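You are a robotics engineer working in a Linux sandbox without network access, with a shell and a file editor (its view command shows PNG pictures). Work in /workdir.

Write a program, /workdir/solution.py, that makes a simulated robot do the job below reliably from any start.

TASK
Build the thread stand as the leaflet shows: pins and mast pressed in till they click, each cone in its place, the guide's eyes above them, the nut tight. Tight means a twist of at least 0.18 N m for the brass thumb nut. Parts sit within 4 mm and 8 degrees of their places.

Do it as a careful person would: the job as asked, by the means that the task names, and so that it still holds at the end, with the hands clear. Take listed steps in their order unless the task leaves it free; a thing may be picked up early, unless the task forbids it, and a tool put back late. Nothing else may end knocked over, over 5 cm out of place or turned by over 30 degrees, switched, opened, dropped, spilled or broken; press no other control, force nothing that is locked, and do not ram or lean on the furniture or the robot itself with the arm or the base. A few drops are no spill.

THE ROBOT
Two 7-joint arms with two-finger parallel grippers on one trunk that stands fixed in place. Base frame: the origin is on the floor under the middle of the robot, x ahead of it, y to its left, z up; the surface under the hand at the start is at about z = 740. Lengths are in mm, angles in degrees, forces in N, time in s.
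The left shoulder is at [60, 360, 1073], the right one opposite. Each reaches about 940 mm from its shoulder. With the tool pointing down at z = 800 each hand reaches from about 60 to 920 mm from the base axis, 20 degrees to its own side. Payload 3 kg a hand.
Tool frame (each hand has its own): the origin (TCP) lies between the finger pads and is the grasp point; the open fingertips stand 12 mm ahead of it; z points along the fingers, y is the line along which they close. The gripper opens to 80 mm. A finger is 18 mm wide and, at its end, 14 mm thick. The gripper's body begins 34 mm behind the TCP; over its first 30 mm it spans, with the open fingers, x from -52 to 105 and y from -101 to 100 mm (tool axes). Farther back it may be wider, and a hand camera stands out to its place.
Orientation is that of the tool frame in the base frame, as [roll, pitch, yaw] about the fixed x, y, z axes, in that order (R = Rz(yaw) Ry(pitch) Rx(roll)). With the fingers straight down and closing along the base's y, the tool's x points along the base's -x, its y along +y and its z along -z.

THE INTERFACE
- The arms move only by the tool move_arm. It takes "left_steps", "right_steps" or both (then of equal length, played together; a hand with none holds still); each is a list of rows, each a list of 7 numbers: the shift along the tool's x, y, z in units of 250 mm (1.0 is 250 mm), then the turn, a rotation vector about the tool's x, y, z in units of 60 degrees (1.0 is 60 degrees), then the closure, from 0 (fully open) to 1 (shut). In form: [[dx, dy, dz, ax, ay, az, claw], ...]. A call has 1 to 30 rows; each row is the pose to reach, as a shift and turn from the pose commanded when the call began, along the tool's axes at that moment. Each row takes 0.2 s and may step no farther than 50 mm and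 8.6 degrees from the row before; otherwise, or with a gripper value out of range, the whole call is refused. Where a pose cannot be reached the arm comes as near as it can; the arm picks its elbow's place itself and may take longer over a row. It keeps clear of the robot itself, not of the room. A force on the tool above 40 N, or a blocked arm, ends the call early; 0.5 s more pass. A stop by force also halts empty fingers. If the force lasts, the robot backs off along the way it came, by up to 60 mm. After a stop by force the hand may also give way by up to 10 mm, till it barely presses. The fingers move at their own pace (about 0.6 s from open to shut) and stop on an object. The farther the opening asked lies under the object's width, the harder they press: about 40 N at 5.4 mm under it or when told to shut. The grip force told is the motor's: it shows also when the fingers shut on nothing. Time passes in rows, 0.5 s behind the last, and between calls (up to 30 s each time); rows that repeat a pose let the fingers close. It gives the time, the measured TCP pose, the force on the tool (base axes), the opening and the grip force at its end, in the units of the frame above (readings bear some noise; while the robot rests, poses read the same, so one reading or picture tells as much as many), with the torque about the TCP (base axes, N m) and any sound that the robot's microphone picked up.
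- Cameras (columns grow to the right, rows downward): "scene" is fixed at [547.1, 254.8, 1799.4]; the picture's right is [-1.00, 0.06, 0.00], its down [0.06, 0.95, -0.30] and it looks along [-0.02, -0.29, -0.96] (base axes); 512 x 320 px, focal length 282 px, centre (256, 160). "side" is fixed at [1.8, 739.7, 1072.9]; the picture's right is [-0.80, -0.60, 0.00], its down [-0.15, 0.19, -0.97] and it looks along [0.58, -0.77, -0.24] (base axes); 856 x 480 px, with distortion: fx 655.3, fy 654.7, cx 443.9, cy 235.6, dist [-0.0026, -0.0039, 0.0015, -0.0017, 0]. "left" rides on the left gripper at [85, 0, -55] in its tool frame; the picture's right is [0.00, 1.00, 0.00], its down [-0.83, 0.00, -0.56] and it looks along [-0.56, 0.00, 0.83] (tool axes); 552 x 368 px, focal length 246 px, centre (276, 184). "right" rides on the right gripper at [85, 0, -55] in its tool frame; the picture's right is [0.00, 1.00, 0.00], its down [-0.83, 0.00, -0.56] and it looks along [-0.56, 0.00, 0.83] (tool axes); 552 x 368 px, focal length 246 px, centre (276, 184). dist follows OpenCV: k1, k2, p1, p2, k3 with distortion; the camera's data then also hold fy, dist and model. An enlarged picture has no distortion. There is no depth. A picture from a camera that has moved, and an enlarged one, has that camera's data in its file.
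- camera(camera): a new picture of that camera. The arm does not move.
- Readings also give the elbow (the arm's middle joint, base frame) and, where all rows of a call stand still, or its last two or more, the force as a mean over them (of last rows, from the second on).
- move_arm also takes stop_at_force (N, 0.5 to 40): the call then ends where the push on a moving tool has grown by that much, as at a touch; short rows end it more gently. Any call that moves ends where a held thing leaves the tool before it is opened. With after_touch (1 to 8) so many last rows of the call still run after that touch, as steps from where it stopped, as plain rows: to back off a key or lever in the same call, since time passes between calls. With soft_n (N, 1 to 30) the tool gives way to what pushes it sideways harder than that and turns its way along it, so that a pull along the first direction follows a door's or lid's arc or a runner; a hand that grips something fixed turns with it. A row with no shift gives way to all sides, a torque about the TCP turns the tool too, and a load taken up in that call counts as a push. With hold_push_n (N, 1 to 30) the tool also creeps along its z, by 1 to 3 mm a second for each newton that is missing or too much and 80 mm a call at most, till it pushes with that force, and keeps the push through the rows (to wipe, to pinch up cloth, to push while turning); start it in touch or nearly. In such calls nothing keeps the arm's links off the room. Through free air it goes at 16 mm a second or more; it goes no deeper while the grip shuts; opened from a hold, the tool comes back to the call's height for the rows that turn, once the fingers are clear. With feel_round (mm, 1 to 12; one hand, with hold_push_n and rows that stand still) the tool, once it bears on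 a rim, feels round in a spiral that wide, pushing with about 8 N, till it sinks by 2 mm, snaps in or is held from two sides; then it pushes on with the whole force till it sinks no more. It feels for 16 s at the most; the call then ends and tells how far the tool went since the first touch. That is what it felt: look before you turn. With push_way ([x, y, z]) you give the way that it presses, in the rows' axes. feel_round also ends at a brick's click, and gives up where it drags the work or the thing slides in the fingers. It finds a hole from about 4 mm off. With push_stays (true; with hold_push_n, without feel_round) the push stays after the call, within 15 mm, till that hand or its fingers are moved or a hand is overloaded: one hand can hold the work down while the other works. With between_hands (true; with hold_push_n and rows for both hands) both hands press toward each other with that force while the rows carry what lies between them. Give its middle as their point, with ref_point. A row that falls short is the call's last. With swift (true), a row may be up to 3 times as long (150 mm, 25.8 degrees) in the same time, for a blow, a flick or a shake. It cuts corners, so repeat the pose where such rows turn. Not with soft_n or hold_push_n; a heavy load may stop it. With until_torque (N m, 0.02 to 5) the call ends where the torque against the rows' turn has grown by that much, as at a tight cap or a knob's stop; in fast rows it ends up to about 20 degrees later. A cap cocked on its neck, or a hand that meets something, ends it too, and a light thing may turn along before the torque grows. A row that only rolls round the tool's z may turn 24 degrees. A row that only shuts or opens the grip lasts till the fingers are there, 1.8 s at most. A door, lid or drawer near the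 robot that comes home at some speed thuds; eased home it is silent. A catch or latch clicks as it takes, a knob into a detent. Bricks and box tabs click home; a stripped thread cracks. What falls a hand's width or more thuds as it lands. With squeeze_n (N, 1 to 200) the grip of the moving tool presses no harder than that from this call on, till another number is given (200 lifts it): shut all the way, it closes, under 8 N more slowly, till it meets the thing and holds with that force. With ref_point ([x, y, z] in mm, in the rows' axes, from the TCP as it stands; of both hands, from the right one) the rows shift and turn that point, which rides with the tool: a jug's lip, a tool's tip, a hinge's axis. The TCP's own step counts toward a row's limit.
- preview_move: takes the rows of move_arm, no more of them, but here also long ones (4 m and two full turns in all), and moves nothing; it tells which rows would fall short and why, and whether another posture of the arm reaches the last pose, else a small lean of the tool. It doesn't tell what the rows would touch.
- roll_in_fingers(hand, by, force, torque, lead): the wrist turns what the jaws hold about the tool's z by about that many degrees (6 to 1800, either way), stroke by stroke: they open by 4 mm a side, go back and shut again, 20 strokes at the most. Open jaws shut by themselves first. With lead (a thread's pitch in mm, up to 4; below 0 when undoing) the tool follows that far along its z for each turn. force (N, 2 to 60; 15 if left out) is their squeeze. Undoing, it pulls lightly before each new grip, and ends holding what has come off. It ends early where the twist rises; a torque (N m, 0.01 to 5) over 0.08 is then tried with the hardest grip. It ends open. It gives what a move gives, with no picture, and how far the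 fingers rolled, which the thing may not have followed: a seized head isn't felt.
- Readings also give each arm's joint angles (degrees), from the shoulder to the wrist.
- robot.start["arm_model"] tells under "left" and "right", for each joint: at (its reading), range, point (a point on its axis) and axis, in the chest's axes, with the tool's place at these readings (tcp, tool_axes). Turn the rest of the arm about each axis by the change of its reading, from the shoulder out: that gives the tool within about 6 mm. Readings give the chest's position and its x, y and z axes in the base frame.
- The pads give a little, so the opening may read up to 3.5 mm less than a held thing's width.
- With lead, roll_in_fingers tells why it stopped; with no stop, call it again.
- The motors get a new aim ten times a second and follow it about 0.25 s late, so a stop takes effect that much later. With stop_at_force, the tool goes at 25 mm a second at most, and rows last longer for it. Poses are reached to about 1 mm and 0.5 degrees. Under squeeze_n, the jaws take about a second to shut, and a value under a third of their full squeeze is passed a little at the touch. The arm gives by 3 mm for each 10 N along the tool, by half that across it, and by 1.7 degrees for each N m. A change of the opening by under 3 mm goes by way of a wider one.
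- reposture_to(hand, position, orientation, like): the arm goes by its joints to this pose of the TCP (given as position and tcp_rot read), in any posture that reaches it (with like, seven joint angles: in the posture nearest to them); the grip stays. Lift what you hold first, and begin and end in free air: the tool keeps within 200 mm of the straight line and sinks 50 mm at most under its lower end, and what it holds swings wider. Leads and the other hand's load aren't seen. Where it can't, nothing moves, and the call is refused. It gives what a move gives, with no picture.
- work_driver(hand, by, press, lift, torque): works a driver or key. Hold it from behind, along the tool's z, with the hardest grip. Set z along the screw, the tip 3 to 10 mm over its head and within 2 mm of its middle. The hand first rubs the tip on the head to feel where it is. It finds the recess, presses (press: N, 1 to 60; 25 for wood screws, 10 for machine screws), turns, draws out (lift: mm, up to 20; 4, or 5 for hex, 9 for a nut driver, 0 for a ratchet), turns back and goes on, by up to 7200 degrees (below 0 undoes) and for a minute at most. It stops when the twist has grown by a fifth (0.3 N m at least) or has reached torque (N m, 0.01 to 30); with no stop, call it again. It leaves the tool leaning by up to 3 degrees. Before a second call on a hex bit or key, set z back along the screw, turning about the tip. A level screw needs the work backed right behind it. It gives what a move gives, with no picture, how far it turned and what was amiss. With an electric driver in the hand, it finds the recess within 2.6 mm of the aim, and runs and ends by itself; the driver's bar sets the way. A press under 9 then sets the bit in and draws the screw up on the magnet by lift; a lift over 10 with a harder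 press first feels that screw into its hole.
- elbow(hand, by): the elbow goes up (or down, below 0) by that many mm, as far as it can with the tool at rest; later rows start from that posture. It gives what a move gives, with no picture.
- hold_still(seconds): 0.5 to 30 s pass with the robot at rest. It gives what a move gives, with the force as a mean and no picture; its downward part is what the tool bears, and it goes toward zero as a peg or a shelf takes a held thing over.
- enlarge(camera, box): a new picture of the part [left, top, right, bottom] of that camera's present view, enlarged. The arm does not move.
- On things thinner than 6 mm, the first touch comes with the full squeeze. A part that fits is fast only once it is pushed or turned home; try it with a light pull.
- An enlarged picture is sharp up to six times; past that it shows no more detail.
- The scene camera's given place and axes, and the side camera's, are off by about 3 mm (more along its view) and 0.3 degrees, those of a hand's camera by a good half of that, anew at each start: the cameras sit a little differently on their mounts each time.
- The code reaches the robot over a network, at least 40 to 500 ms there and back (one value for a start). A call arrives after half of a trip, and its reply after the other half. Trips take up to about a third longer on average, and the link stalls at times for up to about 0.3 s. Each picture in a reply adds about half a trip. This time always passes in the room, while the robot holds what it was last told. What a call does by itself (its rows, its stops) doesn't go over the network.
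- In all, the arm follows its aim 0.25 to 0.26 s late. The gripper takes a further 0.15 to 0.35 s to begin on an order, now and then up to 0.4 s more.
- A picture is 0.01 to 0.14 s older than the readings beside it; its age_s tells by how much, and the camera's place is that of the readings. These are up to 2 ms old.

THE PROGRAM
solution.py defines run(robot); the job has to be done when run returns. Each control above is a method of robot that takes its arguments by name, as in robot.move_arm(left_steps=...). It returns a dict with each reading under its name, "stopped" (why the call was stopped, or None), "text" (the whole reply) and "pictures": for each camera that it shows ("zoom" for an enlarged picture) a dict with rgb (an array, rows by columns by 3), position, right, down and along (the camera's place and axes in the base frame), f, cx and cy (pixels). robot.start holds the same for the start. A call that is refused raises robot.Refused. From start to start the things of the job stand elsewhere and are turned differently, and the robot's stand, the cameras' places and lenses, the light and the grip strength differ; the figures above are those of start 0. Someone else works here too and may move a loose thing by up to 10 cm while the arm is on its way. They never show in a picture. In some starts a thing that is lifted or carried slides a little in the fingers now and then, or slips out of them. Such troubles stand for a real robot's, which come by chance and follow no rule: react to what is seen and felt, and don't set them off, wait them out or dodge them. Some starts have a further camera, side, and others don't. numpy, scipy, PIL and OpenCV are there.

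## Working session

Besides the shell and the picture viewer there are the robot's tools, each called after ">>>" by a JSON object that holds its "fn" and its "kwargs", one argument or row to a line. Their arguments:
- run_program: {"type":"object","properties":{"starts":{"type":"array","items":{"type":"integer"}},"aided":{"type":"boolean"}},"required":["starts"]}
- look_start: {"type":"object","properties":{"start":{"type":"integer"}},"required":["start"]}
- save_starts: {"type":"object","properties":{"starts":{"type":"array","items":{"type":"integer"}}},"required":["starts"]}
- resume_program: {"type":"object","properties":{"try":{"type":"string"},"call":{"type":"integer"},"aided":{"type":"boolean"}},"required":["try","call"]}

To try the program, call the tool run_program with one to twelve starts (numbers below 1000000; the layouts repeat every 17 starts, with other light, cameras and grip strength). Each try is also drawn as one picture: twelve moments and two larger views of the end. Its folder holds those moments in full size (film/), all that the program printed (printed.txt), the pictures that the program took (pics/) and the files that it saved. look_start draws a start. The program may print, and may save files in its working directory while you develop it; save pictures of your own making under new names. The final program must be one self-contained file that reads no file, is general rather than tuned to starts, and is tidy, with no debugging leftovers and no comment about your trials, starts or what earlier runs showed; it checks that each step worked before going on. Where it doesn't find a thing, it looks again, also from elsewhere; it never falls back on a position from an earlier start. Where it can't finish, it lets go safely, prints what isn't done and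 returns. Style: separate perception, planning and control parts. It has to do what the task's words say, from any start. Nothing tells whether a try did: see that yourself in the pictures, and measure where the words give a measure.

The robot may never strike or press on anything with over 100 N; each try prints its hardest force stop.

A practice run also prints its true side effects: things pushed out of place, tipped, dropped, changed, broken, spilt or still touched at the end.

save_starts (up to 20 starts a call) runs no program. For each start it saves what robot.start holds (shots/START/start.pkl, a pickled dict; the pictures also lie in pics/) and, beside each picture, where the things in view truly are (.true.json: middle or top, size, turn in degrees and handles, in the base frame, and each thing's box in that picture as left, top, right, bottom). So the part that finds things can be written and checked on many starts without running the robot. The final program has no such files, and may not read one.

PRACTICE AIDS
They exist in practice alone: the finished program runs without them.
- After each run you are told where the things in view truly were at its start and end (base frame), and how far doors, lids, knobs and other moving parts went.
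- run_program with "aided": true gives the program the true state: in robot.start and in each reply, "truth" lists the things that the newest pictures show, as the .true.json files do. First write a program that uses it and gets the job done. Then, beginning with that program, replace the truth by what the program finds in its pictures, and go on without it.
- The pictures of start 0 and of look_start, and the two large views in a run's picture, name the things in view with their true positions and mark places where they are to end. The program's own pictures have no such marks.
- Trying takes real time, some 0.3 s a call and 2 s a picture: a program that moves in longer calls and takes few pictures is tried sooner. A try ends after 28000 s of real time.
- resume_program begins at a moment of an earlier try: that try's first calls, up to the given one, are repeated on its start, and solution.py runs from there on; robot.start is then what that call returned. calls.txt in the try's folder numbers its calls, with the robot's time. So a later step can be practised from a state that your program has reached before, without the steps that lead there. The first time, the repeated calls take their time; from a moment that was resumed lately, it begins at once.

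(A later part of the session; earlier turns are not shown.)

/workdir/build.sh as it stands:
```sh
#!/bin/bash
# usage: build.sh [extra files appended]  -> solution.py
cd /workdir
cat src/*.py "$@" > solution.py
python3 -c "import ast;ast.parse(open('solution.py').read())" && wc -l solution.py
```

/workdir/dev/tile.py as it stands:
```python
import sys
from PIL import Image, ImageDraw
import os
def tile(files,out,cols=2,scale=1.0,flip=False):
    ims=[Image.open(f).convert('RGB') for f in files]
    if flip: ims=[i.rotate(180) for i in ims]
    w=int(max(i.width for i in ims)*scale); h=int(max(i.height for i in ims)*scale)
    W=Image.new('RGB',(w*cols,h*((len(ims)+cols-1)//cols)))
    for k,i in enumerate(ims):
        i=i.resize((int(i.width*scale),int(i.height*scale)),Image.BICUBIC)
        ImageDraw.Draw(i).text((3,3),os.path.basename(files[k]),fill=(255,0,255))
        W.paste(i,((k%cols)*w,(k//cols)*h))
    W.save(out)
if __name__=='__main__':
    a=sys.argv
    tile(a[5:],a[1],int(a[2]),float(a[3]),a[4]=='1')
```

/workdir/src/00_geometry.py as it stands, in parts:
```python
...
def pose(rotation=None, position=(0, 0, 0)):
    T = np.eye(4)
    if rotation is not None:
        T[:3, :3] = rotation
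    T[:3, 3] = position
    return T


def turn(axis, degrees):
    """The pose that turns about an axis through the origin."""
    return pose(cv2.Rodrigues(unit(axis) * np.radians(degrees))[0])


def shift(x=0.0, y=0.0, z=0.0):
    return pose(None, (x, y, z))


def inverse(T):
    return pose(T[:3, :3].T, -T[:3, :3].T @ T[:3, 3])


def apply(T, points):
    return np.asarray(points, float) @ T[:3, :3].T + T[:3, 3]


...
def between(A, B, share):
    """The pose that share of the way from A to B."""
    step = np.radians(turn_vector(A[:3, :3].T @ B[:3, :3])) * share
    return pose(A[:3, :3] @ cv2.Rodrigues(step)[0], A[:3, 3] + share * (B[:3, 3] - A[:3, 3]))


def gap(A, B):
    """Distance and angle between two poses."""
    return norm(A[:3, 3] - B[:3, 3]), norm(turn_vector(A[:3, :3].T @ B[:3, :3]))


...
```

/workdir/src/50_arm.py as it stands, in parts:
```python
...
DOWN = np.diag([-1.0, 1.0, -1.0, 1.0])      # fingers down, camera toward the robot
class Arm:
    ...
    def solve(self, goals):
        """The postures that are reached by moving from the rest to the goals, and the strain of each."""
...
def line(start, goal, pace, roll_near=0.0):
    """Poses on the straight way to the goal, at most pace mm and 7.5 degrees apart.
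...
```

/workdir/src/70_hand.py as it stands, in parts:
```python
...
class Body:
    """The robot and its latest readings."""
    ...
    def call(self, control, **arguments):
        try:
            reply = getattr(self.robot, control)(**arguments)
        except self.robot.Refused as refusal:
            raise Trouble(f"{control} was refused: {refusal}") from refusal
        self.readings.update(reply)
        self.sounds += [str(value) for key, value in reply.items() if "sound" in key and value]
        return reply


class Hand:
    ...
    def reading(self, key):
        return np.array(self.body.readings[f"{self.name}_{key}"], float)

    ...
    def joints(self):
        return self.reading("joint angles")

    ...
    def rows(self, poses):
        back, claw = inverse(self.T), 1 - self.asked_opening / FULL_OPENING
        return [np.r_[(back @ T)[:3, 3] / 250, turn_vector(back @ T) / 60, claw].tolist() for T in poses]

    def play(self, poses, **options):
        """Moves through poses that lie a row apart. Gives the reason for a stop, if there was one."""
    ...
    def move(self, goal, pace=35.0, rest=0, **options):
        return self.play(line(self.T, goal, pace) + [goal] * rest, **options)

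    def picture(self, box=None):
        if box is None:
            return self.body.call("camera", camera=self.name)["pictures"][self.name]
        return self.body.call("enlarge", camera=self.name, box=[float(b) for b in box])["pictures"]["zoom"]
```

View /workdir/pics/t.png

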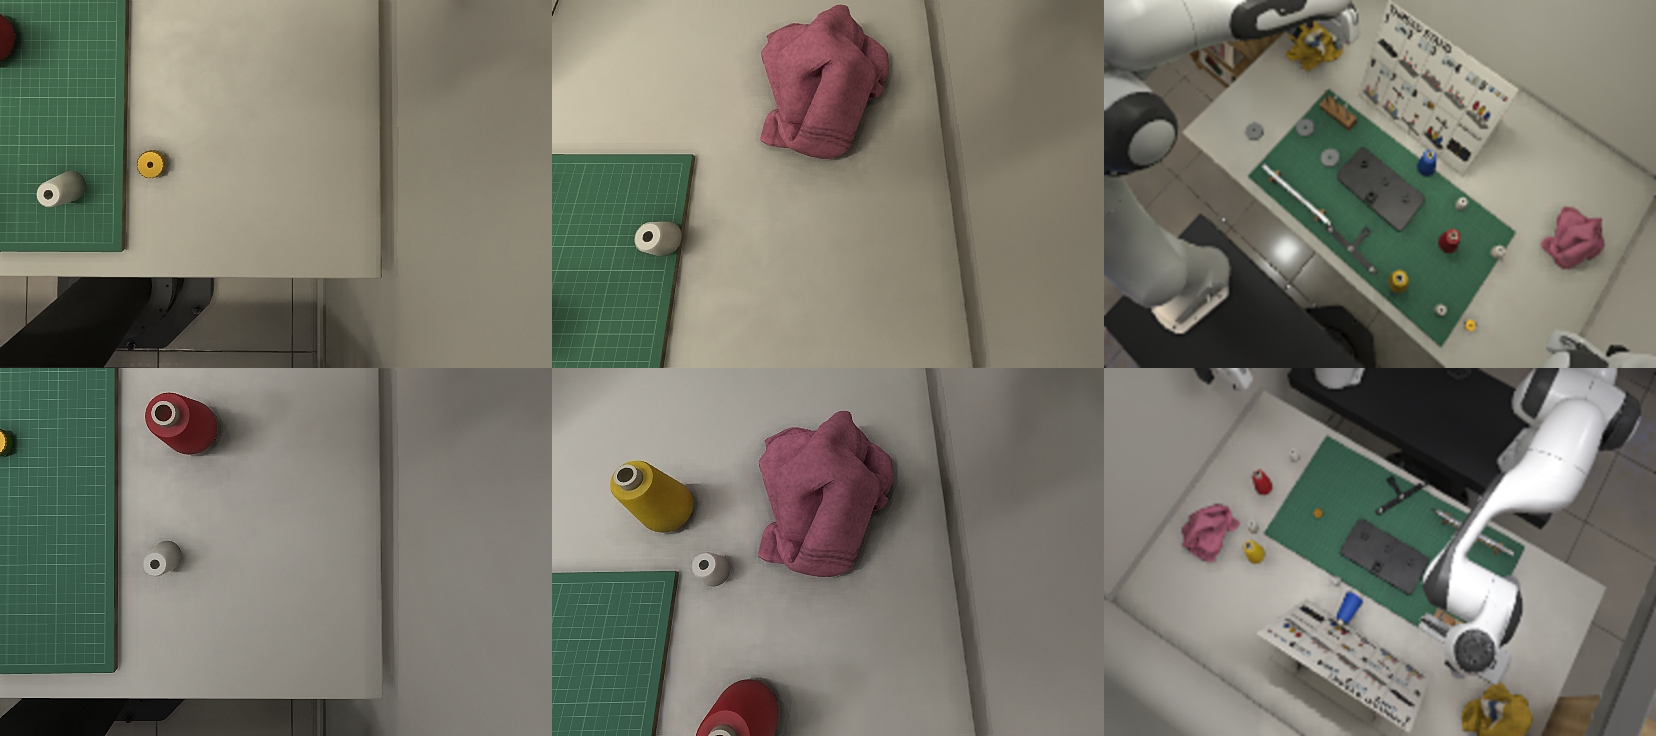

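```bash
cd /workdir && cat > dev/x_common.py <<'EOF'

import pickle
CAMERA = pose(np.array([[0, 1, 0], [-0.8267, 0, -0.5626], [-0.5626, 0, 0.8267]]).T, (85, 0, -55))
def L(*a):
    open('log.txt','a').write(' '.join(str(np.round(x,2) if isinstance(x,(np.ndarray,float,tuple)) else x) for x in a)+'\n')
def look_at(target, az, slant, dist, off=0):
    T = turn(Z, az) @ DOWN @ turn(Y, 34.2 - slant + off)
    way = apply(turn(Z, az), [np.sin(np.radians(slant)), 0, -np.cos(np.radians(slant))])
    T[:3, 3] = np.array(target) - dist * way - T[:3, :3] @ CAMERA[:3, 3]
    return T
def st(h, tag=''):
    r = h.body.readings
    L(tag, h.name, 't', r['time'], 'p', h.T[:3, 3], 'F', h.reading('force'), 'M', h.reading('moment'), 'op', h.opening, r[h.name + '_finger_force'], 'stop', r['stopped'], h.body.sounds)
    extra = [l for l in r['text'].split('\n') if not l.startswith(('left_', 'right_', 'chest', 'time', 'truth', 'left joints', 'right joints', 'stopped'))]
    if extra: L('      TEXT', ' | '.join(extra)[:500])
    h.body.sounds.clear()
def go(h, T, pace=45, rest=0):
    q, s = h.arm.solve([T])
    stop = h.play(line(h.T, T, pace, h.arm.roll_sign * (q[0, 6] - h.joints[6])) + [T] * rest)
    if stop or gap(h.T, T)[0] > 5 or s[0] > .8: L('GO', h.name, stop, gap(h.T, T), s[0], h.joints)
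def settle(h, T):
    for k in range(4):
        d, a = gap(h.T, T)
        if d < .35 and a < .25: break
        h.move(T, rest=1)
    L('   settle', k, gap(h.T, T))
def up(T, dz): return shift(0, 0, dz) @ T
def at_z(T, z): return up(T, z - T[2, 3])
def travel(h, T, z=1000):
    if h.T[2, 3] < z: go(h, at_z(h.T, z))
    go(h, at_z(T, max(z, T[2, 3])))
    go(h, T)
def grip(h, w, **o):
    h.asked_opening = w; h.play([h.T], **o)
def snap(h, name, P, half):
    cam = h.T @ CAMERA; q = apply(inverse(cam), P); u = np.array([276, 184]) + 246 * q[:2] / q[2]
    r = min(max(half * 246 / q[2], 30.7), 184); u = np.clip(u, [1.5 * r, r], [552 - 1.5 * r, 368 - r])
    p = h.picture([u[0] - 1.5 * r, u[1] - r, u[0] + 1.5 * r, u[1] + r])
    p = dict(p, T=h.T, hand=h.name, state={k: v for k, v in h.body.readings.items() if k != 'pictures'})
    cv2.imwrite(name + '.png', p['rgb'][..., ::-1]); pickle.dump(p, open(name + '.pkl', 'wb'))
    return p
def park(h): travel(h, shift(400, h.side * 380, 1120) @ DOWN, 1050)
def tr(body, name):
    L('   TRUTH', [(o['name'][-8:], o['centre'], o['yaw'], o['tilt']) for o in body.readings.get('truth', []) if name in o['name']])
EOF
cat > dev/x_phys1.py <<'EOF'
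def run(robot):
    body = Body(robot); l, r = Hand(body, 'left'), Hand(body, 'right')
    B = shift(573, -50, 749) @ turn(Z, -90)
    boss = [apply(B, [x, -22, 28]) for x in (-80, 0, 80)]
    travel(r, look_at(boss[1] + [0, 0, 30], 60, 65, 340, 12))
    for k, y in enumerate((180, 220, 260)):
        R = turn(Z, -90) @ DOWN
        G = shift(648, y, 754 + 82) @ R
        l.asked_opening = 24
        travel(l, up(G, 50), 950); settle(l, up(G, 50))
        if k == 0: snap(l, 'pin_pre', [648, y, 820], 60)
        l.move(G, 15, 1); settle(l, G)
        grip(l, 0); st(l, 'grip pin')
        l.move(up(G, 60), 10); st(l, 'lifted')
        P = shift(*(boss[2 - k] + [0, 0, 82])) @ turn(Z, -30) @ DOWN
        travel(l, up(P, 4), 990); settle(l, up(P, 4))
        snap(l, f'pin{k}_own', boss[2 - k] + [0, 0, 5], 25); tr(body, 'pin')
        if k == 0: snap(l, f'pin{k}_ownwide', boss[2 - k] + [0, 0, 40], 80)
        snap(r, f'pin{k}_obs', boss[2 - k] + [0, 0, 40], 60)
        if k == 0:
            for d in range(2, 32, 2):
                s = l.move(up(P, -d), 5, stop_at_force=20); st(l, f'down {d}')
                if s: break
        else:
            l.move(up(P, -30), 5, stop_at_force=6); st(l, 'touch')
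        if k == 1:
            l.play([l.T] * 8, hold_push_n=25, feel_round=4); st(l, 'feel')
        else:
            l.play([l.T] * 8, hold_push_n=25); st(l, 'push')
        snap(r, f'pin{k}_in', boss[2 - k] + [0, 0, 40], 60); tr(body, 'pin')
        l.move(up(l.T, 6), 2, stop_at_force=6); st(l, 'pull')
        grip(l, 24); l.move(up(l.T, 60)); st(l, 'off')
    travel(l, up(l.T, 100))
    snap(r, 'pins_done', boss[1] + [0, 0, 30], 80); tr(body, '')
EOF
./build.sh dev/x_common.py dev/x_phys1.py
```

```text
636 solution.py
```

>>> {"fn": "run_program", "kwargs": {
  "starts": [7],
  "aided": true
}}

```text
start 7: the program ran to its end; ended at 151 s after 102 calls; force stops 0; side effects: none; picture: runs/010_start7/film.png
truly, at the start (base frame, mm): thread stand base middle [573.0, -50.0, 771.0], turned -90.0 degrees; grey cone disc middle [527.0, 251.0, 753.0], turned 149.0 degrees; white cone insert middle [679.0, -347.0, 768.0], turned -44.0 degrees; red thread cone middle [508.0, -310.0, 800.0], turned 64.0 degrees; grey cone disc middle [556.0, 130.0, 753.0], turned -69.0 degrees; white cone insert middle [549.0, -489.0, 759.0], turned -43.0 degrees; yellow thread cone middle [616.0, -267.0, 800.0], turned 74.0 degrees; grey cone disc middle [445.0, 104.0, 753.0], turned -158.0 degrees; white cone insert middle [681.0, -155.0, 768.0], turned -13.0 degrees; blue thread cone middle [682.0, -44.0, 800.0], turned -95.0 degrees; thread guide middle [393.0, -171.0, 754.0], turned 95.0 degrees; steel spool pin middle [648.0, 260.0, 804.0], turned -90.0 degrees; steel spool pin middle [648.0, 220.0, 804.0], turned -90.0 degrees; steel spool pin middle [648.0, 180.0, 804.0], turned -90.0 degrees; square mast middle [378.0, 144.0, 769.0], turned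 121.0 degrees; brass thumb nut middle [426.0, -35.0, 756.0], turned -3.0 degrees
truly, at the end (base frame, mm): thread stand base middle [573.0, -50.0, 771.0], turned -90.0 degrees; grey cone disc middle [527.0, 251.0, 753.0], turned 149.0 degrees; white cone insert middle [679.0, -347.0, 768.0], turned -44.0 degrees; red thread cone middle [508.0, -310.0, 800.0], turned 64.0 degrees; grey cone disc middle [556.0, 130.0, 753.0], turned -69.0 degrees; white cone insert middle [549.0, -489.0, 759.0], turned -43.0 degrees; yellow thread cone middle [616.0, -267.0, 800.0], turned 74.0 degrees; grey cone disc middle [445.0, 104.0, 753.0], turned -158.0 degrees; white cone insert middle [681.0, -155.0, 768.0], turned -13.0 degrees; blue thread cone middle [682.0, -44.0, 800.0], turned -95.0 degrees; thread guide middle [393.0, -171.0, 754.0], turned 95.0 degrees; steel spool pin middle [552.0, 30.0, 817.0], turned -30.0 degrees; steel spool pin middle [552.0, -50.0, 817.0], turned -29.0 degrees; steel spool pin middle [551.0, -130.0, 817.0], turned -30.0 degrees; square mast middle [378.0, 144.0, 769.0], turned 121.0 degrees; brass thumb nut middle [426.0, -35.0, 756.0], turned -3.0 degrees
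```

```bash
cd /workdir && d=$(ls -d runs/*_start7 | tail -1); cut -c1-420 $d/log.txt; cd $d; python3 ../../dev/tile.py /workdir/pics/t.png 3 1 1 pin_pre.png pin0_own.png pin0_ownwide.png pin0_obs.png pin0_in.png pins_done.png
```

```text
GO right None [1.49 0.32] 0.82 [ 32.1 -13.  -14.1 161.6  30.1  19.  -69.5]
   settle 2 [0.24 0.22]
   settle 3 [0.54 0.4 ]
grip pin left t 20.1 p [647.8 179.7 836.4] F [ 0.  -0.2 -0.1] M [ 0.   -0.01  0.02] op 7.4 19.9 stop None []
lifted left t 22.2 p [647.6 181.1 896.5] F [ 1.1  0.1 -0.6] M [0.   0.   0.02] op 7.4 19.8 stop None []
   settle 3 [0.55 0.42]
   TRUTH [('pool pin', [648.0, 260.0, 804.0], -90.0, 0), ('pool pin', [648.0, 220.0, 804.0], -90.0, 0), ('pool pin', [550.0, -130.0, 830.0], -30.0, 0)]
down 2 left t 35.6 p [ 551.3 -130.   858.4] F [1.2 0.4 1.6] M [-0.03 -0.05 -0.01] op 7.4 20.0 stop None []
down 4 left t 36.7 p [ 551.4 -130.2  856.6] F [1.2 0.8 4.6] M [ 0.02 -0.14 -0.02] op 7.4 20.4 stop None []
down 6 left t 37.7 p [ 551.3 -130.4  854.4] F [0.1 0.6 6.9] M [0.04 0.06 0.  ] op 7.5 20.2 stop None []
down 8 left t 38.8 p [ 550.8 -130.1  850.7] F [ 0.9 -1.2  6.7] M [-0.06 -0.07  0.  ] op 7.5 20.5 stop None []
down 10 left t 39.8 p [ 551.5 -130.   849.4] F [ 0.1 -1.   7.8] M [-0.06 -0.01  0.01] op 7.5 19.9 stop None []
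      TEXT heard: snap
down 12 left t 40.9 p [ 551.1 -130.   849.4] F [-0.9  0.5 13.1] M [0.03 0.06 0.  ] op 7.5 19.4 stop None []
down 14 left t 42.0 p [ 551.7 -130.7  846.8] F [ 0.   0.2 15.7] M [ 0.02 -0.01 -0.01] op 7.1 20.0 stop None []
down 16 left t 43.0 p [ 551.4 -130.4  844.7] F [ 2.2 -0.1  7.5] M [0.15 0.09 0.  ] op 7.4 15.8 stop None []
down 18 left t 44.1 p [ 550.8 -129.7  841.5] F [ 0.4  0.3 18. ] M [ 0.04  0.02 -0.01] op 7.6 19.4 stop None []
down 20 left t 45.1 p [ 551.5 -129.9  838.7] F [ 0.5 -0.3 15.1] M [0.02 0.01 0.03] op 7.9 20.7 stop None []
down 22 left t 46.2 p [ 550.6 -130.1  836.7] F [-0.4  0.9 17.5] M [ 0.01  0.   -0.01] op 7.4 19.9 stop None []
down 24 left t 47.2 p [ 550.2 -130.1  833.8] F [-1.1  0.  16.4] M [-0.01  0.02 -0.03] op 7.5 19.6 stop None []
down 26 left t 48.3 p [ 550.8 -129.6  832.9] F [ 0.2 -0.7 16.6] M [-0.03  0.    0.  ] op 7.3 20.2 stop None []
down 28 left t 49.3 p [ 551.1 -130.1  832.5] F [-2.1  1.5 20.1] M [0.09 0.1  0.03] op 7.4 20.3 stop None []
down 30 left t 50.4 p [ 551.2 -130.   832.4] F [-4.1  2.4 26. ] M [0.19 0.21 0.01] op 7.4 19.7 stop None []
push left t 52.8 p [ 551.1 -130.1  832.4] F [-1.1  2.1 25.3] M [ 0.13  0.1  -0.02] op 7.3 20.2 stop None []
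   TRUTH [('pool pin', [648.0, 260.0, 804.0], -90.0, 0), ('pool pin', [648.0, 220.0, 804.0], -90.0, 0), ('pool pin', [551.0, -130.0, 817.0], -30.0, 0)]
pull left t 54.7 p [ 551.2 -129.9  832.4] F [-0.7  0.  14.6] M [-0.1   0.08  0.02] op 7.3 19.7 stop None []
off left t 58.3 p [ 549.8 -128.8  884.9] F [0.  0.  0.7] M [0.04 0.02 0.02] op 24.3 0.0 stop None []
   settle 3 [0.64 0.37]
   settle 3 [1.3  0.28]
grip pin left t 76.9 p [648.1 221.1 836.8] F [-0.3  0.1 -0.3] M [ 0.01 -0.03 -0.02] op 7.7 19.7 stop None []
lifted left t 79.0 p [648.6 219.2 896. ] F [ 0.1 -0.6  0.8] M [ 0.02  0.03 -0.01] op 7.7 20.0 stop None []
   settle 2 [0.33 0.24]
   TRUTH [('pool pin', [648.0, 260.0, 804.0], -90.0, 0), ('pool pin', [552.0, -50.0, 831.0], -30.0, 0), ('pool pin', [551.0, -130.0, 817.0], -30.0, 0)]
touch left t 89.7 p [551.1 -50.3 853.8] F [ 1.7 -0.2 -3.7] M [-0.01 -0.05  0.02] op 7.7 20.2 stop stopped in row 4 (left hand): the force on the tool changed by as much as was asked; the commanded pose now lies on the row's line, as far along as the tool got []
feel left t 102.9 p [552.1 -49.6 832.7] F [-0.1  0.3  0.9] M [-0.01  0.01  0.02] op 7.8 19.9 stop stopped in row 8 (left hand): it sank and bears again, or is held from two sides; the commanded pose is now the measured one []
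      TEXT the left tool went since the first touch: [0.6, 1.2, -21.0] | heard: snap
   TRUTH [('pool pin', [648.0, 260.0, 804.0], -90.0, 0), ('pool pin', [552.0, -50.0, 817.0], -29.0, 2), ('pool pin', [551.0, -130.0, 817.0], -30.0, 0)]
pull left t 105.0 p [552.1 -49.5 832.9] F [-0.8  1.   0.3] M [-0.01  0.04 -0.02] op 7.8 20.2 stop stopped in row 3 (left hand): the force on the tool changed by as much as was asked; the commanded pose now lies on the row's line, as far along as the tool got []
off left t 107.8 p [552.  -49.5 893.5] F [-0.3  0.2  0.8] M [-0.01 -0.01 -0.01] op 24.2 0.0 stop None []
   settle 3 [0.28 0.22]
   settle 2 [0.22 0.17]
grip pin left t 123.8 p [648.1 260.1 836.2] F [-0.2 -0.4 -0.3] M [-0.01  0.    0.  ] op 7.5 19.7 stop None []
lifted left t 125.9 p [647.6 261.3 894.8] F [ 0.3  0.1 -0.7] M [0.01 0.01 0.  ] op 7.5 20.2 stop None []
   settle 3 [0.81 0.14]
   TRUTH [('pool pin', [552.0, 30.0, 830.0], -30.0, 0), ('pool pin', [552.0, -50.0, 817.0], -29.0, 2), ('pool pin', [551.0, -130.0, 817.0], -30.0, 0)]
touch left t 139.0 p [551.7  30.  853.8] F [-0.1  0.  -2.1] M [-0.04  0.01  0.01] op 7.5 20.0 stop stopped in row 4 (left hand): the force on the tool changed by as much as was asked; the commanded pose now lies on the row's line, as far along as the tool got []
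push left t 141.5 p [554.1  28.  840.9] F [ 0.6  0.2 16.2] M [ 0.01 -0.02  0.01] op 7.8 20.2 stop None []
      TEXT heard: snap
   TRUTH [('pool pin', [553.0, 29.0, 817.0], -30.0, 2), ('pool pin', [552.0, -50.0, 817.0], -29.0, 2), ('pool pin', [551.0, -130.0, 817.0], -30.0, 0)]
pull left t 143.4 p [552.9  29.  840.4] F [ 1.3 -1.1  5.4] M [-0.07 -0.1   0.01] op 7.4 19.7 stop None []
off left t 146.6 p [551.   29.5 895.3] F [ 0.  -0.4 -1. ] M [-0.04  0.05  0.  ] op 24.5 0.0 stop None []
   TRUTH [('and base', [573.0, -50.0, 771.0], -90.0, 0), ('one disc', [527.0, 251.0, 753.0], 149.0, 0), ('e insert', [679.0, -347.0, 768.0], -44.0, 0), ('ead cone', [508.0, -310.0, 800.0], 64.0, 0), ('one disc', [556.0, 130.0, 753.0], -69.0, 0), ('e insert', [549.0, -489.0, 759.0], -43.0, 0), ('ead cone', [616.0, -267.0, 800.0], 74.0, 0), ('one disc', [445.0, 104.0, 753.0], -158.0, 0), ('e insert', [681.0, -155.0, 76
```

View /workdir/pics/t.png

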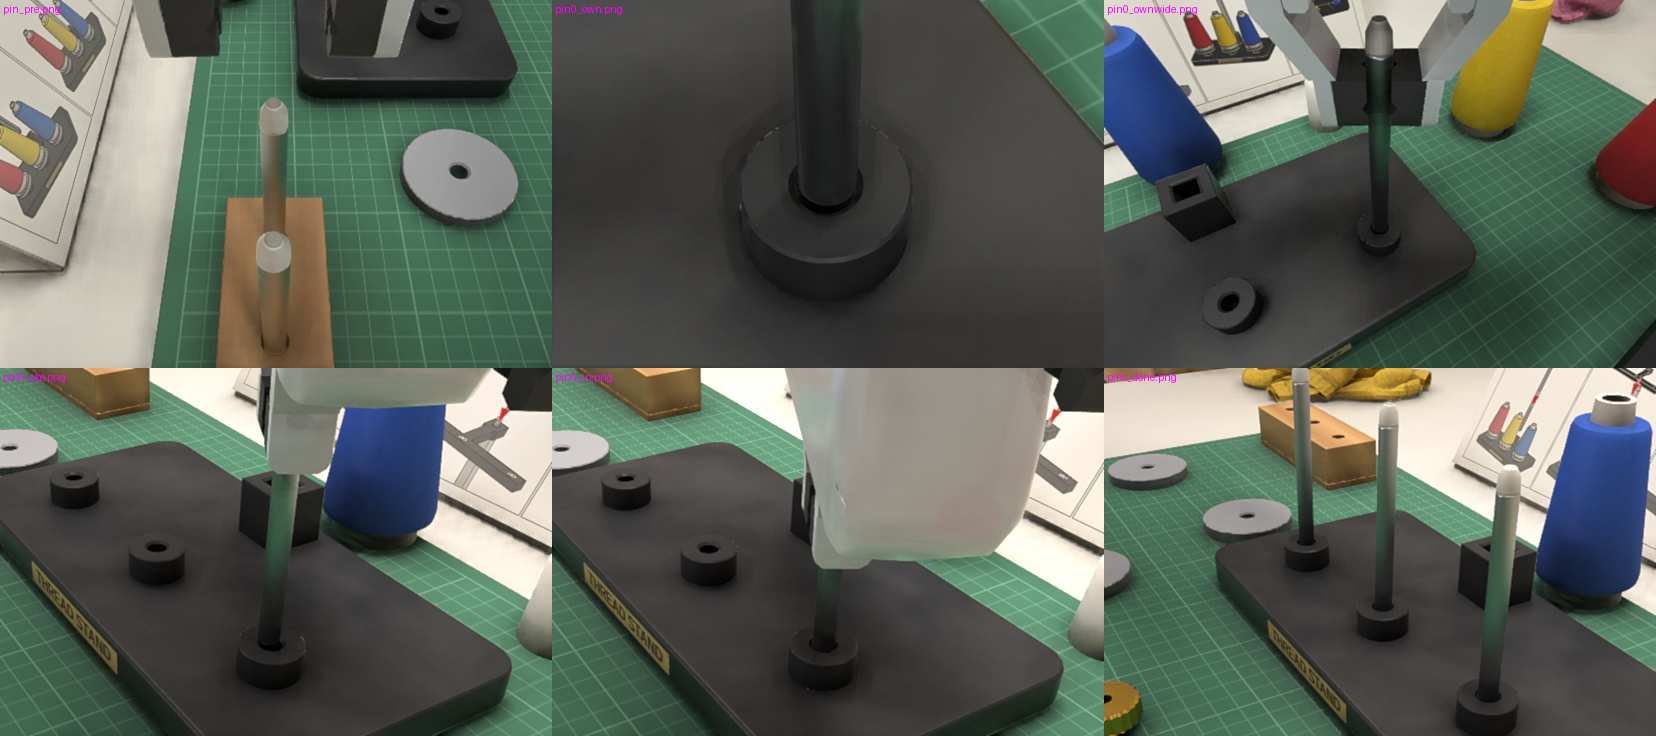

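```bash
cd /workdir
sed -i 's/if "sound" in key and value/if key == "heard" and value/' src/70_hand.py
cat > dev/x_phys2.py <<'EOF'
def run(robot):
    body = Body(robot); l, r = Hand(body, 'left'), Hand(body, 'right')
    L(list(robot.start.keys()))
    B = shift(573.4, -50, 749) @ turn(Z, -90)
    boss = [apply(B, [x, -22, 28]) for x in (-80, 0, 80)]
    tips = [np.array(p) for p in ((553, 29, 867), (552.6, -50, 867), (551.2, -130, 867))]
    for k, (xy, phi, ypick, yplace) in enumerate([((556, 130), 0, -90, 0), ((527, 251), 45, 0, 60), ((445, 104), 38, 0, 0)]):
        R = DOWN @ turn(Y, phi)
        low = 12.5 * np.cos(np.radians(phi)) + 9 * np.sin(np.radians(phi))
        off = np.array([3.0 * (phi > 0), 0, low + 1.0])
        G = shift(*xy, 749) @ turn(Z, ypick) @ shift(*off) @ R
        l.asked_opening = 72
        travel(l, up(G, 50), 950); settle(l, up(G, 50))
        snap(l, f'disc{k}_pre', [*xy, 753], 45)
        l.move(up(G, 4), 15, 1); settle(l, up(G, 4)); l.move(up(G, -4), 2, stop_at_force=4); st(l, f'touch {G[2,3]}')
        l.move(G, 2); grip(l, 0); st(l, 'grip disc')
        l.move(up(G, 60), 10); st(l, 'lifted')
        P = shift(*tips[k]) @ turn(Z, yplace) @ shift(*off) @ R
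        travel(l, up(P, 4), 930); settle(l, up(P, 4))
        snap(l, f'disc{k}_own', tips[k], 45); snap(r, f'disc{k}_obs', tips[k] + [0, 0, 15], 60); tr(body, 'disc')
        Q = shift(*boss[k]) @ turn(Z, yplace) @ shift(*off) @ R
        l.move(between(P, Q, 42 / 90) if phi == 0 else up(Q, -3), 5, stop_at_force=8); st(l, f'down {Q[2,3]}')
        snap(r, f'disc{k}_low', boss[k] + [0, 0, 40], 70); tr(body, 'disc')
        grip(l, 72); st(l, 'open'); l.move(up(l.T, 110), 20); st(l, 'off')
    for k, (xyz, phi, ypick, yplace) in enumerate([((681, -155, 749), 0, 90, 0), ((679, -347, 749), 35, 90, 0), ((549, -489, 740), 35, 180, 0)]):
        if k == 0:
            park(r); travel(l, look_at(boss[1] + [0, 0, 30], -60, 65, 340, 12), 1000)
        R = DOWN @ turn(Y, phi)
        off = np.array([0, 0, 30])
        G = shift(*xyz) @ turn(Z, ypick) @ shift(*off) @ R
        r.asked_opening = 50
        travel(r, up(G, 50), 960); settle(r, up(G, 50))
        snap(r, f'ins{k}_pre', np.array(xyz) + [0, 0, 20], 35)
        r.move(G, 15, 1); settle(r, G); grip(r, 0); st(r, 'grip insert')
        r.move(up(G, 60), 10); st(r, 'lifted')
        P = shift(*tips[k]) @ turn(Z, yplace) @ shift(*off) @ R
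        travel(r, up(P, 4), 960); settle(r, up(P, 4))
        snap(r, f'ins{k}_own', tips[k] + [0, 0, 10], 40); snap(l, f'ins{k}_obs', tips[k] + [0, 0, 15], 45); tr(body, 'insert')
        Q = shift(*boss[k]) @ shift(0, 0, 8) @ turn(Z, yplace) @ shift(*off) @ R
        r.move(between(P, Q, 60 / 82) if phi == 0 else up(Q, -3), 5, stop_at_force=8); st(r, f'down {Q[2,3]}')
        grip(r, 50); st(r, 'open'); r.move(up(r.T, 110), 20); st(r, 'off')
        snap(l, f'ins{k}_low', boss[k] + [0, 0, 30], 45); tr(body, 'insert')
    for k, (xyz, ypick, yplace) in enumerate([((508, -310, 749), 0, 0), ((616, -267, 749), 0, 0), ((682, -44, 749), 0, 0)]):
        off = np.array([0, 0, 82])
        G = shift(*xyz) @ turn(Z, ypick) @ shift(*off) @ DOWN
        r.asked_opening = 62
        travel(r, up(G, 60), 960); settle(r, up(G, 60))
        snap(r, f'cone{k}_pre', np.array(xyz) + [0, 0, 60], 65)
        r.move(G, 15, 1); settle(r, G); grip(r, 0); st(r, 'grip cone')
        r.move(up(G, 60), 10); st(r, 'lifted')
        P = shift(*tips[k]) @ turn(Z, yplace) @ shift(*off) @ DOWN
        travel(r, up(P, 4), 1010); settle(r, up(P, 4))
        snap(r, f'cone{k}_own', tips[k] + [0, 0, 20], 70); snap(l, f'cone{k}_obs', tips[k] + [0, 0, 40], 70); tr(body, 'd cone')
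        Q = shift(*boss[k]) @ shift(0, 0, 8) @ turn(Z, yplace) @ shift(*off) @ DOWN
        r.move(up(Q, -3), 5, stop_at_force=8); st(r, f'down {Q[2,3]}')
        grip(r, 62); st(r, 'open'); r.move(up(r.T, 110), 20); st(r, 'off')
        snap(l, f'cone{k}_low', boss[k] + [0, 0, 50], 70); tr(body, 'd cone')
EOF
./build.sh dev/x_common.py dev/x_phys2.py
```

```text
659 solution.py
```

>>> {"fn": "resume_program", "kwargs": {
  "try": "runs/010_start7",
  "call": 102,
  "aided": true
}}

```text
start 7: the program ran to its end; ended at 571 s after 261 calls; force stops 0; side effects: none; picture: runs/011_start7/film.png
truly, at the start (base frame, mm): thread stand base middle [573.0, -50.0, 771.0], turned -90.0 degrees; grey cone disc middle [527.0, 251.0, 753.0], turned 149.0 degrees; white cone insert middle [679.0, -347.0, 768.0], turned -44.0 degrees; red thread cone middle [508.0, -310.0, 800.0], turned 64.0 degrees; grey cone disc middle [556.0, 130.0, 753.0], turned -69.0 degrees; white cone insert middle [549.0, -489.0, 759.0], turned -43.0 degrees; yellow thread cone middle [616.0, -267.0, 800.0], turned 74.0 degrees; grey cone disc middle [445.0, 104.0, 753.0], turned -158.0 degrees; white cone insert middle [681.0, -155.0, 768.0], turned -13.0 degrees; blue thread cone middle [682.0, -44.0, 800.0], turned -95.0 degrees; thread guide middle [393.0, -171.0, 754.0], turned 95.0 degrees; steel spool pin middle [648.0, 260.0, 804.0], turned -90.0 degrees; steel spool pin middle [648.0, 220.0, 804.0], turned -90.0 degrees; steel spool pin middle [648.0, 180.0, 804.0], turned -90.0 degrees; square mast middle [378.0, 144.0, 769.0], turned 121.0 degrees; brass thumb nut middle [426.0, -35.0, 756.0], turned -3.0 degrees
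truly, at the end (base frame, mm): thread stand base middle [573.0, -50.0, 771.0], turned -90.0 degrees; grey cone disc middle [551.0, -50.0, 783.0], turned -150.0 degrees; white cone insert middle [552.0, -50.0, 806.0], turned -135.0 degrees; red thread cone middle [550.0, 30.0, 819.0], turned 63.0 degrees; grey cone disc middle [574.0, 184.0, 753.0], turned -70.0 degrees; white cone insert middle [550.0, -130.0, 806.0], turned 133.0 degrees; yellow thread cone middle [552.0, -50.0, 838.0], turned 74.0 degrees; grey cone disc middle [551.0, -130.0, 783.0], turned -167.0 degrees; white cone insert middle [550.0, 30.0, 798.0], turned -152.0 degrees; blue thread cone middle [551.0, -131.0, 838.0], turned -95.0 degrees; thread guide middle [393.0, -171.0, 754.0], turned 95.0 degrees; steel spool pin middle [550.0, 30.0, 817.0], turned -32.0 degrees; steel spool pin middle [552.0, -50.0, 817.0], turned -29.0 degrees; steel spool pin middle [550.0, -130.0, 817.0], turned -28.0 degrees; square mast middle [378.0, 144.0, 769.0], turned 121.0 degrees; brass thumb nut middle [426.0, -35.0, 756.0], turned -3.0 degrees
```

```bash
cd /workdir && d=$(ls -d runs/*_start7 | tail -1); echo $d; grep -v -e settle -e lifted $d/log.txt | sed 's/M \[[^]]*\]//; s/stopped in row//' | cut -c1-190; cd $d; python3 ../../dev/tile.py /workdir/pics/t.png 3 1 1 disc0_own.png disc0_low.png disc1_own.png disc1_obs.png disc1_low.png disc2_low.png ins0_own.png ins1_own.png ins1_obs.png cone0_own.png cone0_obs.png cone2_low.png
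```

```text
runs/011_start7
['stopped', 'text', 'time', 'left_position', 'left_tcp_rot', 'left_force', 'left_moment', 'left_opening', 'left_finger_force', 'left_joint angles', 'left_elbow', 'right_position', 'right_tcp
touch 762.5 left t 169.4 p [556.  130.3 761.5] F [-0.1  0.1  1. ]  op 71.8 0.0 stop  5 (left hand): the force on the tool changed by as much as was asked; the commanded pose now lies on the 
grip disc left t 172.5 p [555.9 130.4 762.3] F [ 0.4 -0.3  0.1]  op 0.1 15.5 stop None []
   TRUTH [('one disc', [527.0, 251.0, 753.0], 149.0, 0), ('one disc', [574.0, 184.0, 753.0], -70.0, 0), ('one disc', [445.0, 104.0, 753.0], -158.0, 0)]
down 790.5 left t 188.7 p [553.3  29.5 879.2] F [-0.7 -0.3  0.8]  op 0.1 15.1 stop  4 (left hand): the force on the tool changed by as much as was asked; the commanded pose now lies on the r
   TRUTH [('one disc', [527.0, 251.0, 753.0], 149.0, 0), ('one disc', [574.0, 184.0, 753.0], -70.0, 0), ('one disc', [445.0, 104.0, 753.0], -158.0, 0)]
open left t 190.9 p [552.7  29.6 878.7] F [ 0.9 -0.3 -0.2]  op 71.9 0.1 stop None []
off left t 192.9 p [551.8  29.3 988.6] F [-0.2 -0.5  0.8]  op 71.9 0.0 stop None []
touch 765.2027957955107 left t 211.2 p [529.5 251.3 764.1] F [ 0.1  0.  -0.6]  op 71.9 0.1 stop  4 (left hand): the force on the tool changed by as much as was asked; the commanded pose now 
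grip disc left t 214.2 p [531.2 250.9 765.1] F [0.  0.9 1.1]  op 54.8 20.0 stop None []
   TRUTH [('one disc', [553.0, -51.0, 876.0], -150.0, 0), ('one disc', [574.0, 184.0, 753.0], -70.0, 0), ('one disc', [445.0, 104.0, 753.0], -158.0, 0)]
down 793.2027957955107 left t 232.5 p [553.8 -48.2 822.1] F [-0.5 -0.2  1.8]  op 54.8 19.7 stop  16 (left hand): the force on the tool changed by as much as was asked; the commanded pose now
   TRUTH [('one disc', [552.0, -51.0, 810.0], -150.0, 1), ('one disc', [574.0, 184.0, 753.0], -70.0, 0), ('one disc', [445.0, 104.0, 753.0], -158.0, 0)]
open left t 234.5 p [552.8 -47.8 822.3] F [ 0.1 -0.9  2.2]  op 71.9 0.0 stop None []
off left t 236.6 p [553.  -46.3 931.6] F [-0.3 -0.2 -0.9]  op 71.9 0.1 stop None []
touch 765.391087698015 left t 256.8 p [448.  104.2 764.1] F [-1.   0.7  0.1]  op 71.9 0.1 stop  5 (left hand): the force on the tool changed by as much as was asked; the commanded pose now l
grip disc left t 259.8 p [447.8 103.8 765.9] F [2.  0.6 2. ]  op 53.4 20.2 stop None []
GO left None [2.84 0.28] 1.44 [ 31.3  65.3  16.7  37.8   9.9 107.1  42.7]
GO left None [1.63 0.27] 1.32 [ 31.   67.   16.1  40.9   9.6 102.2  41.2]
   TRUTH [('one disc', [551.0, -51.0, 783.0], -150.0, 0), ('one disc', [574.0, 184.0, 753.0], -70.0, 0), ('one disc', [547.0, -130.0, 875.0], -166.0, 1)]
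down 793.391087698015 left t 278.1 p [ 556.3 -129.7  799.6] F [ 4.9 -1.1 -2. ]  op 53.4 19.8 stop  20 (left hand): the force on the tool changed by as much as was asked; the commanded pose n
   TRUTH [('one disc', [551.0, -51.0, 783.0], -150.0, 0), ('one disc', [574.0, 184.0, 753.0], -70.0, 0), ('one disc', [549.0, -130.0, 787.0], -166.0, 1)]
open left t 280.9 p [ 556.3 -129.7  799.6] F [ 0.5  0.3 -0.7]  op 72.3 0.1 stop None []
off left t 283.0 p [ 554.5 -131.   910.9] F [-0.4 -0.6 -0.3]  op 72.3 0.1 stop None []
GO left None [45.53  0.1 ] 2.09 [ 32.9  70.3  16.8  24.9  10.  114.5  44.4]
grip insert right t 314.8 p [ 680.1 -155.3  779. ] F [ 0.   0.5 -0.8]  op 26.0 20.4 stop None []
   TRUTH [('e insert', [679.0, -347.0, 768.0], -44.0, 0), ('e insert', [549.0, -489.0, 759.0], -43.0, 0), ('e insert', [553.0, 29.0, 891.0], -104.0, 0)]
down 815.0 right t 330.9 p [553.   28.8 896.1] F [0.1 0.1 0.6]  op 26.1 19.7 stop  4 (right hand): the force on the tool changed by as much as was asked; the commanded pose now lies on the r
open right t 332.3 p [553.1  28.9 896.1] F [0.  0.6 0.2]  op 50.0 0.0 stop None []
off right t 334.4 p [ 552.4   29.  1006.1] F [-0.5 -0.6 -0.5]  op 50.0 0.0 stop None []
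   TRUTH [('e insert', [679.0, -347.0, 768.0], -44.0, 0), ('e insert', [549.0, -489.0, 759.0], -43.0, 0), ('e insert', [550.0, 24.0, 877.0], -100.0, 37)]
grip insert right t 355.4 p [ 679.2 -347.8  780.4] F [ 2.3 -5.6 17. ]  op 26.5 20.2 stop None []
   TRUTH [('e insert', [553.0, -50.0, 889.0], -134.0, 0), ('e insert', [549.0, -489.0, 759.0], -43.0, 0), ('e insert', [550.0, 24.0, 877.0], -100.0, 37)]
down 815.0 right t 375.1 p [552.2 -49.7 818.5] F [0.8 0.1 1.4]  op 26.4 20.0 stop  18 (right hand): the force on the tool changed by as much as was asked; the commanded pose now lies on the 
open right t 376.5 p [552.3 -49.8 818.5] F [-0.9  0.2 -0.9]  op 50.3 0.1 stop None []
off right t 378.6 p [550.4 -50.2 928.7] F [ 0.   0.5 -0.3]  op 50.3 0.1 stop None []
   TRUTH [('e insert', [552.0, -50.0, 806.0], -135.0, 0), ('e insert', [549.0, -489.0, 759.0], -43.0, 0), ('e insert', [538.0, 26.0, 876.0], -133.0, 34)]
GO right None [0.62 0.4 ] 1.15 [  66.7  -11.9  -81.8  155.2   11.2   -7.7 -209.9]
GO right None [0.66 0.09] 0.84 [ 111.5  -41.7 -123.7  147.8   32.5  -32.6  116.4]
grip insert right t 415.0 p [ 551.  -492.   783.7] F [0.4 0.2 3.1]  op 23.5 20.0 stop None []
GO right None [1.26 0.21] 1.13 [  69.   -26.5  -97.5  145.6  -80.4    6.3 -137.8]
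   TRUTH [('e insert', [552.0, -50.0, 806.0], -135.0, 0), ('e insert', [549.0, -131.0, 877.0], 139.0, 23), ('e insert', [539.0, 26.0, 876.0], -133.0, 34)]
down 815.0 right t 447.2 p [ 551.7 -130.2  900.4] F [1.4 0.4 0.2]  op 23.4 20.1 stop  2 (right hand): the force on the tool changed by as much as was asked; the commanded pose now lies on th
open right t 448.6 p [ 550.5 -130.3  900.2] F [ 0.  -0.1  0. ]  op 49.6 0.0 stop None []
off right t 450.7 p [ 551.5 -130.3 1009.9] F [-0.3 -0.3  0. ]  op 49.6 0.1 stop None []
   TRUTH [('e insert', [552.0, -50.0, 806.0], -135.0, 0), ('e insert', [552.0, -131.0, 876.0], 138.0, 21), ('e insert', [539.0, 26.0, 876.0], -133.0, 33)]
grip cone right t 468.7 p [ 508.  -310.1  830.8] F [-0.1 -0.3 -0.1]  op 41.3 19.5 stop None []
   TRUTH [('ead cone', [550.0, 28.0, 922.0], 65.0, 10), ('ead cone', [616.0, -267.0, 800.0], 74.0, 0), ('ead cone', [682.0, -44.0, 800.0], -95.0, 0)]
down 867.0 right t 487.7 p [553.1  29.6 900.1] F [-0.3 -0.1 -0.5]  op 41.3 19.9 stop  13 (right hand): the force on the tool changed by as much as was asked; the commanded pose now lies on t
open right t 489.3 p [552.3  29.8 900.3] F [-0.1  0.1 -0.2]  op 61.8 0.1 stop None []
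off right t 491.4 p [ 552.4   29.8 1011.2] F [ 0.1  0.3 -0.2]  op 61.8 0.1 stop None []
   TRUTH [('ead cone', [550.0, 30.0, 819.0], 63.0, 0), ('ead cone', [616.0, -267.0, 800.0], 74.0, 0), ('ead cone', [682.0, -44.0, 800.0], -95.0, 0)]
grip cone right t 510.0 p [ 616.2 -266.5  830.8] F [-0.3  0.  -0.3]  op 40.8 20.0 stop None []
   TRUTH [('ead cone', [550.0, 30.0, 819.0], 63.0, 0), ('ead cone', [552.0, -50.0, 922.0], 74.0, 1), ('ead cone', [682.0, -44.0, 800.0], -95.0, 0)]
down 867.0 right t 529.2 p [552.4 -49.3 868.8] F [-0.5 -0.5  0. ]  op 40.8 19.9 stop  18 (right hand): the force on the tool changed by as much as was asked; the commanded pose now lies on t
open right t 530.7 p [552.3 -49.3 868.8] F [0.5 0.3 0.1]  op 61.5 0.1 stop None []
off right t 532.8 p [551.6 -48.6 979.3] F [ 0.  -0.5  0.8]  op 61.5 0.1 stop None []
   TRUTH [('ead cone', [550.0, 30.0, 819.0], 63.0, 0), ('ead cone', [552.0, -50.0, 838.0], 74.0, 0), ('ead cone', [682.0, -44.0, 800.0], -95.0, 0)]
grip cone right t 547.8 p [681.7 -43.5 830.9] F [-1.5 -1.1  2.6]  op 41.4 20.1 stop None []
   TRUTH [('ead cone', [550.0, 30.0, 819.0], 63.0, 0), ('ead cone', [552.0, -50.0, 838.0], 74.0, 0), ('ead cone', [551.0, -131.0, 922.0], -96.0, 1)]
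down 867.0 right t 566.9 p [ 551.1 -130.   869. ] F [ 0.5  0.  -0.4]  op 41.4 20.0 stop  18 (right hand): the force on the tool changed by as much as was asked; the commanded pose now lies o
open right t 568.2 p [ 551.1 -129.9  869. ] F [0.4 0.4 0.3]  op 61.5 0.0 stop None []
off right t 570.2 p [ 551.4 -130.7  978.7] F [-0.5  0.1 -0.2]  op 61.5 0.1 stop None []
   TRUTH [('ead cone', [550.0, 30.0, 819.0], 63.0, 0), ('ead cone', [552.0, -50.0, 838.0], 74.0, 0), ('ead cone', [551.0, -131.0, 838.0], -95.0, 0)]
```

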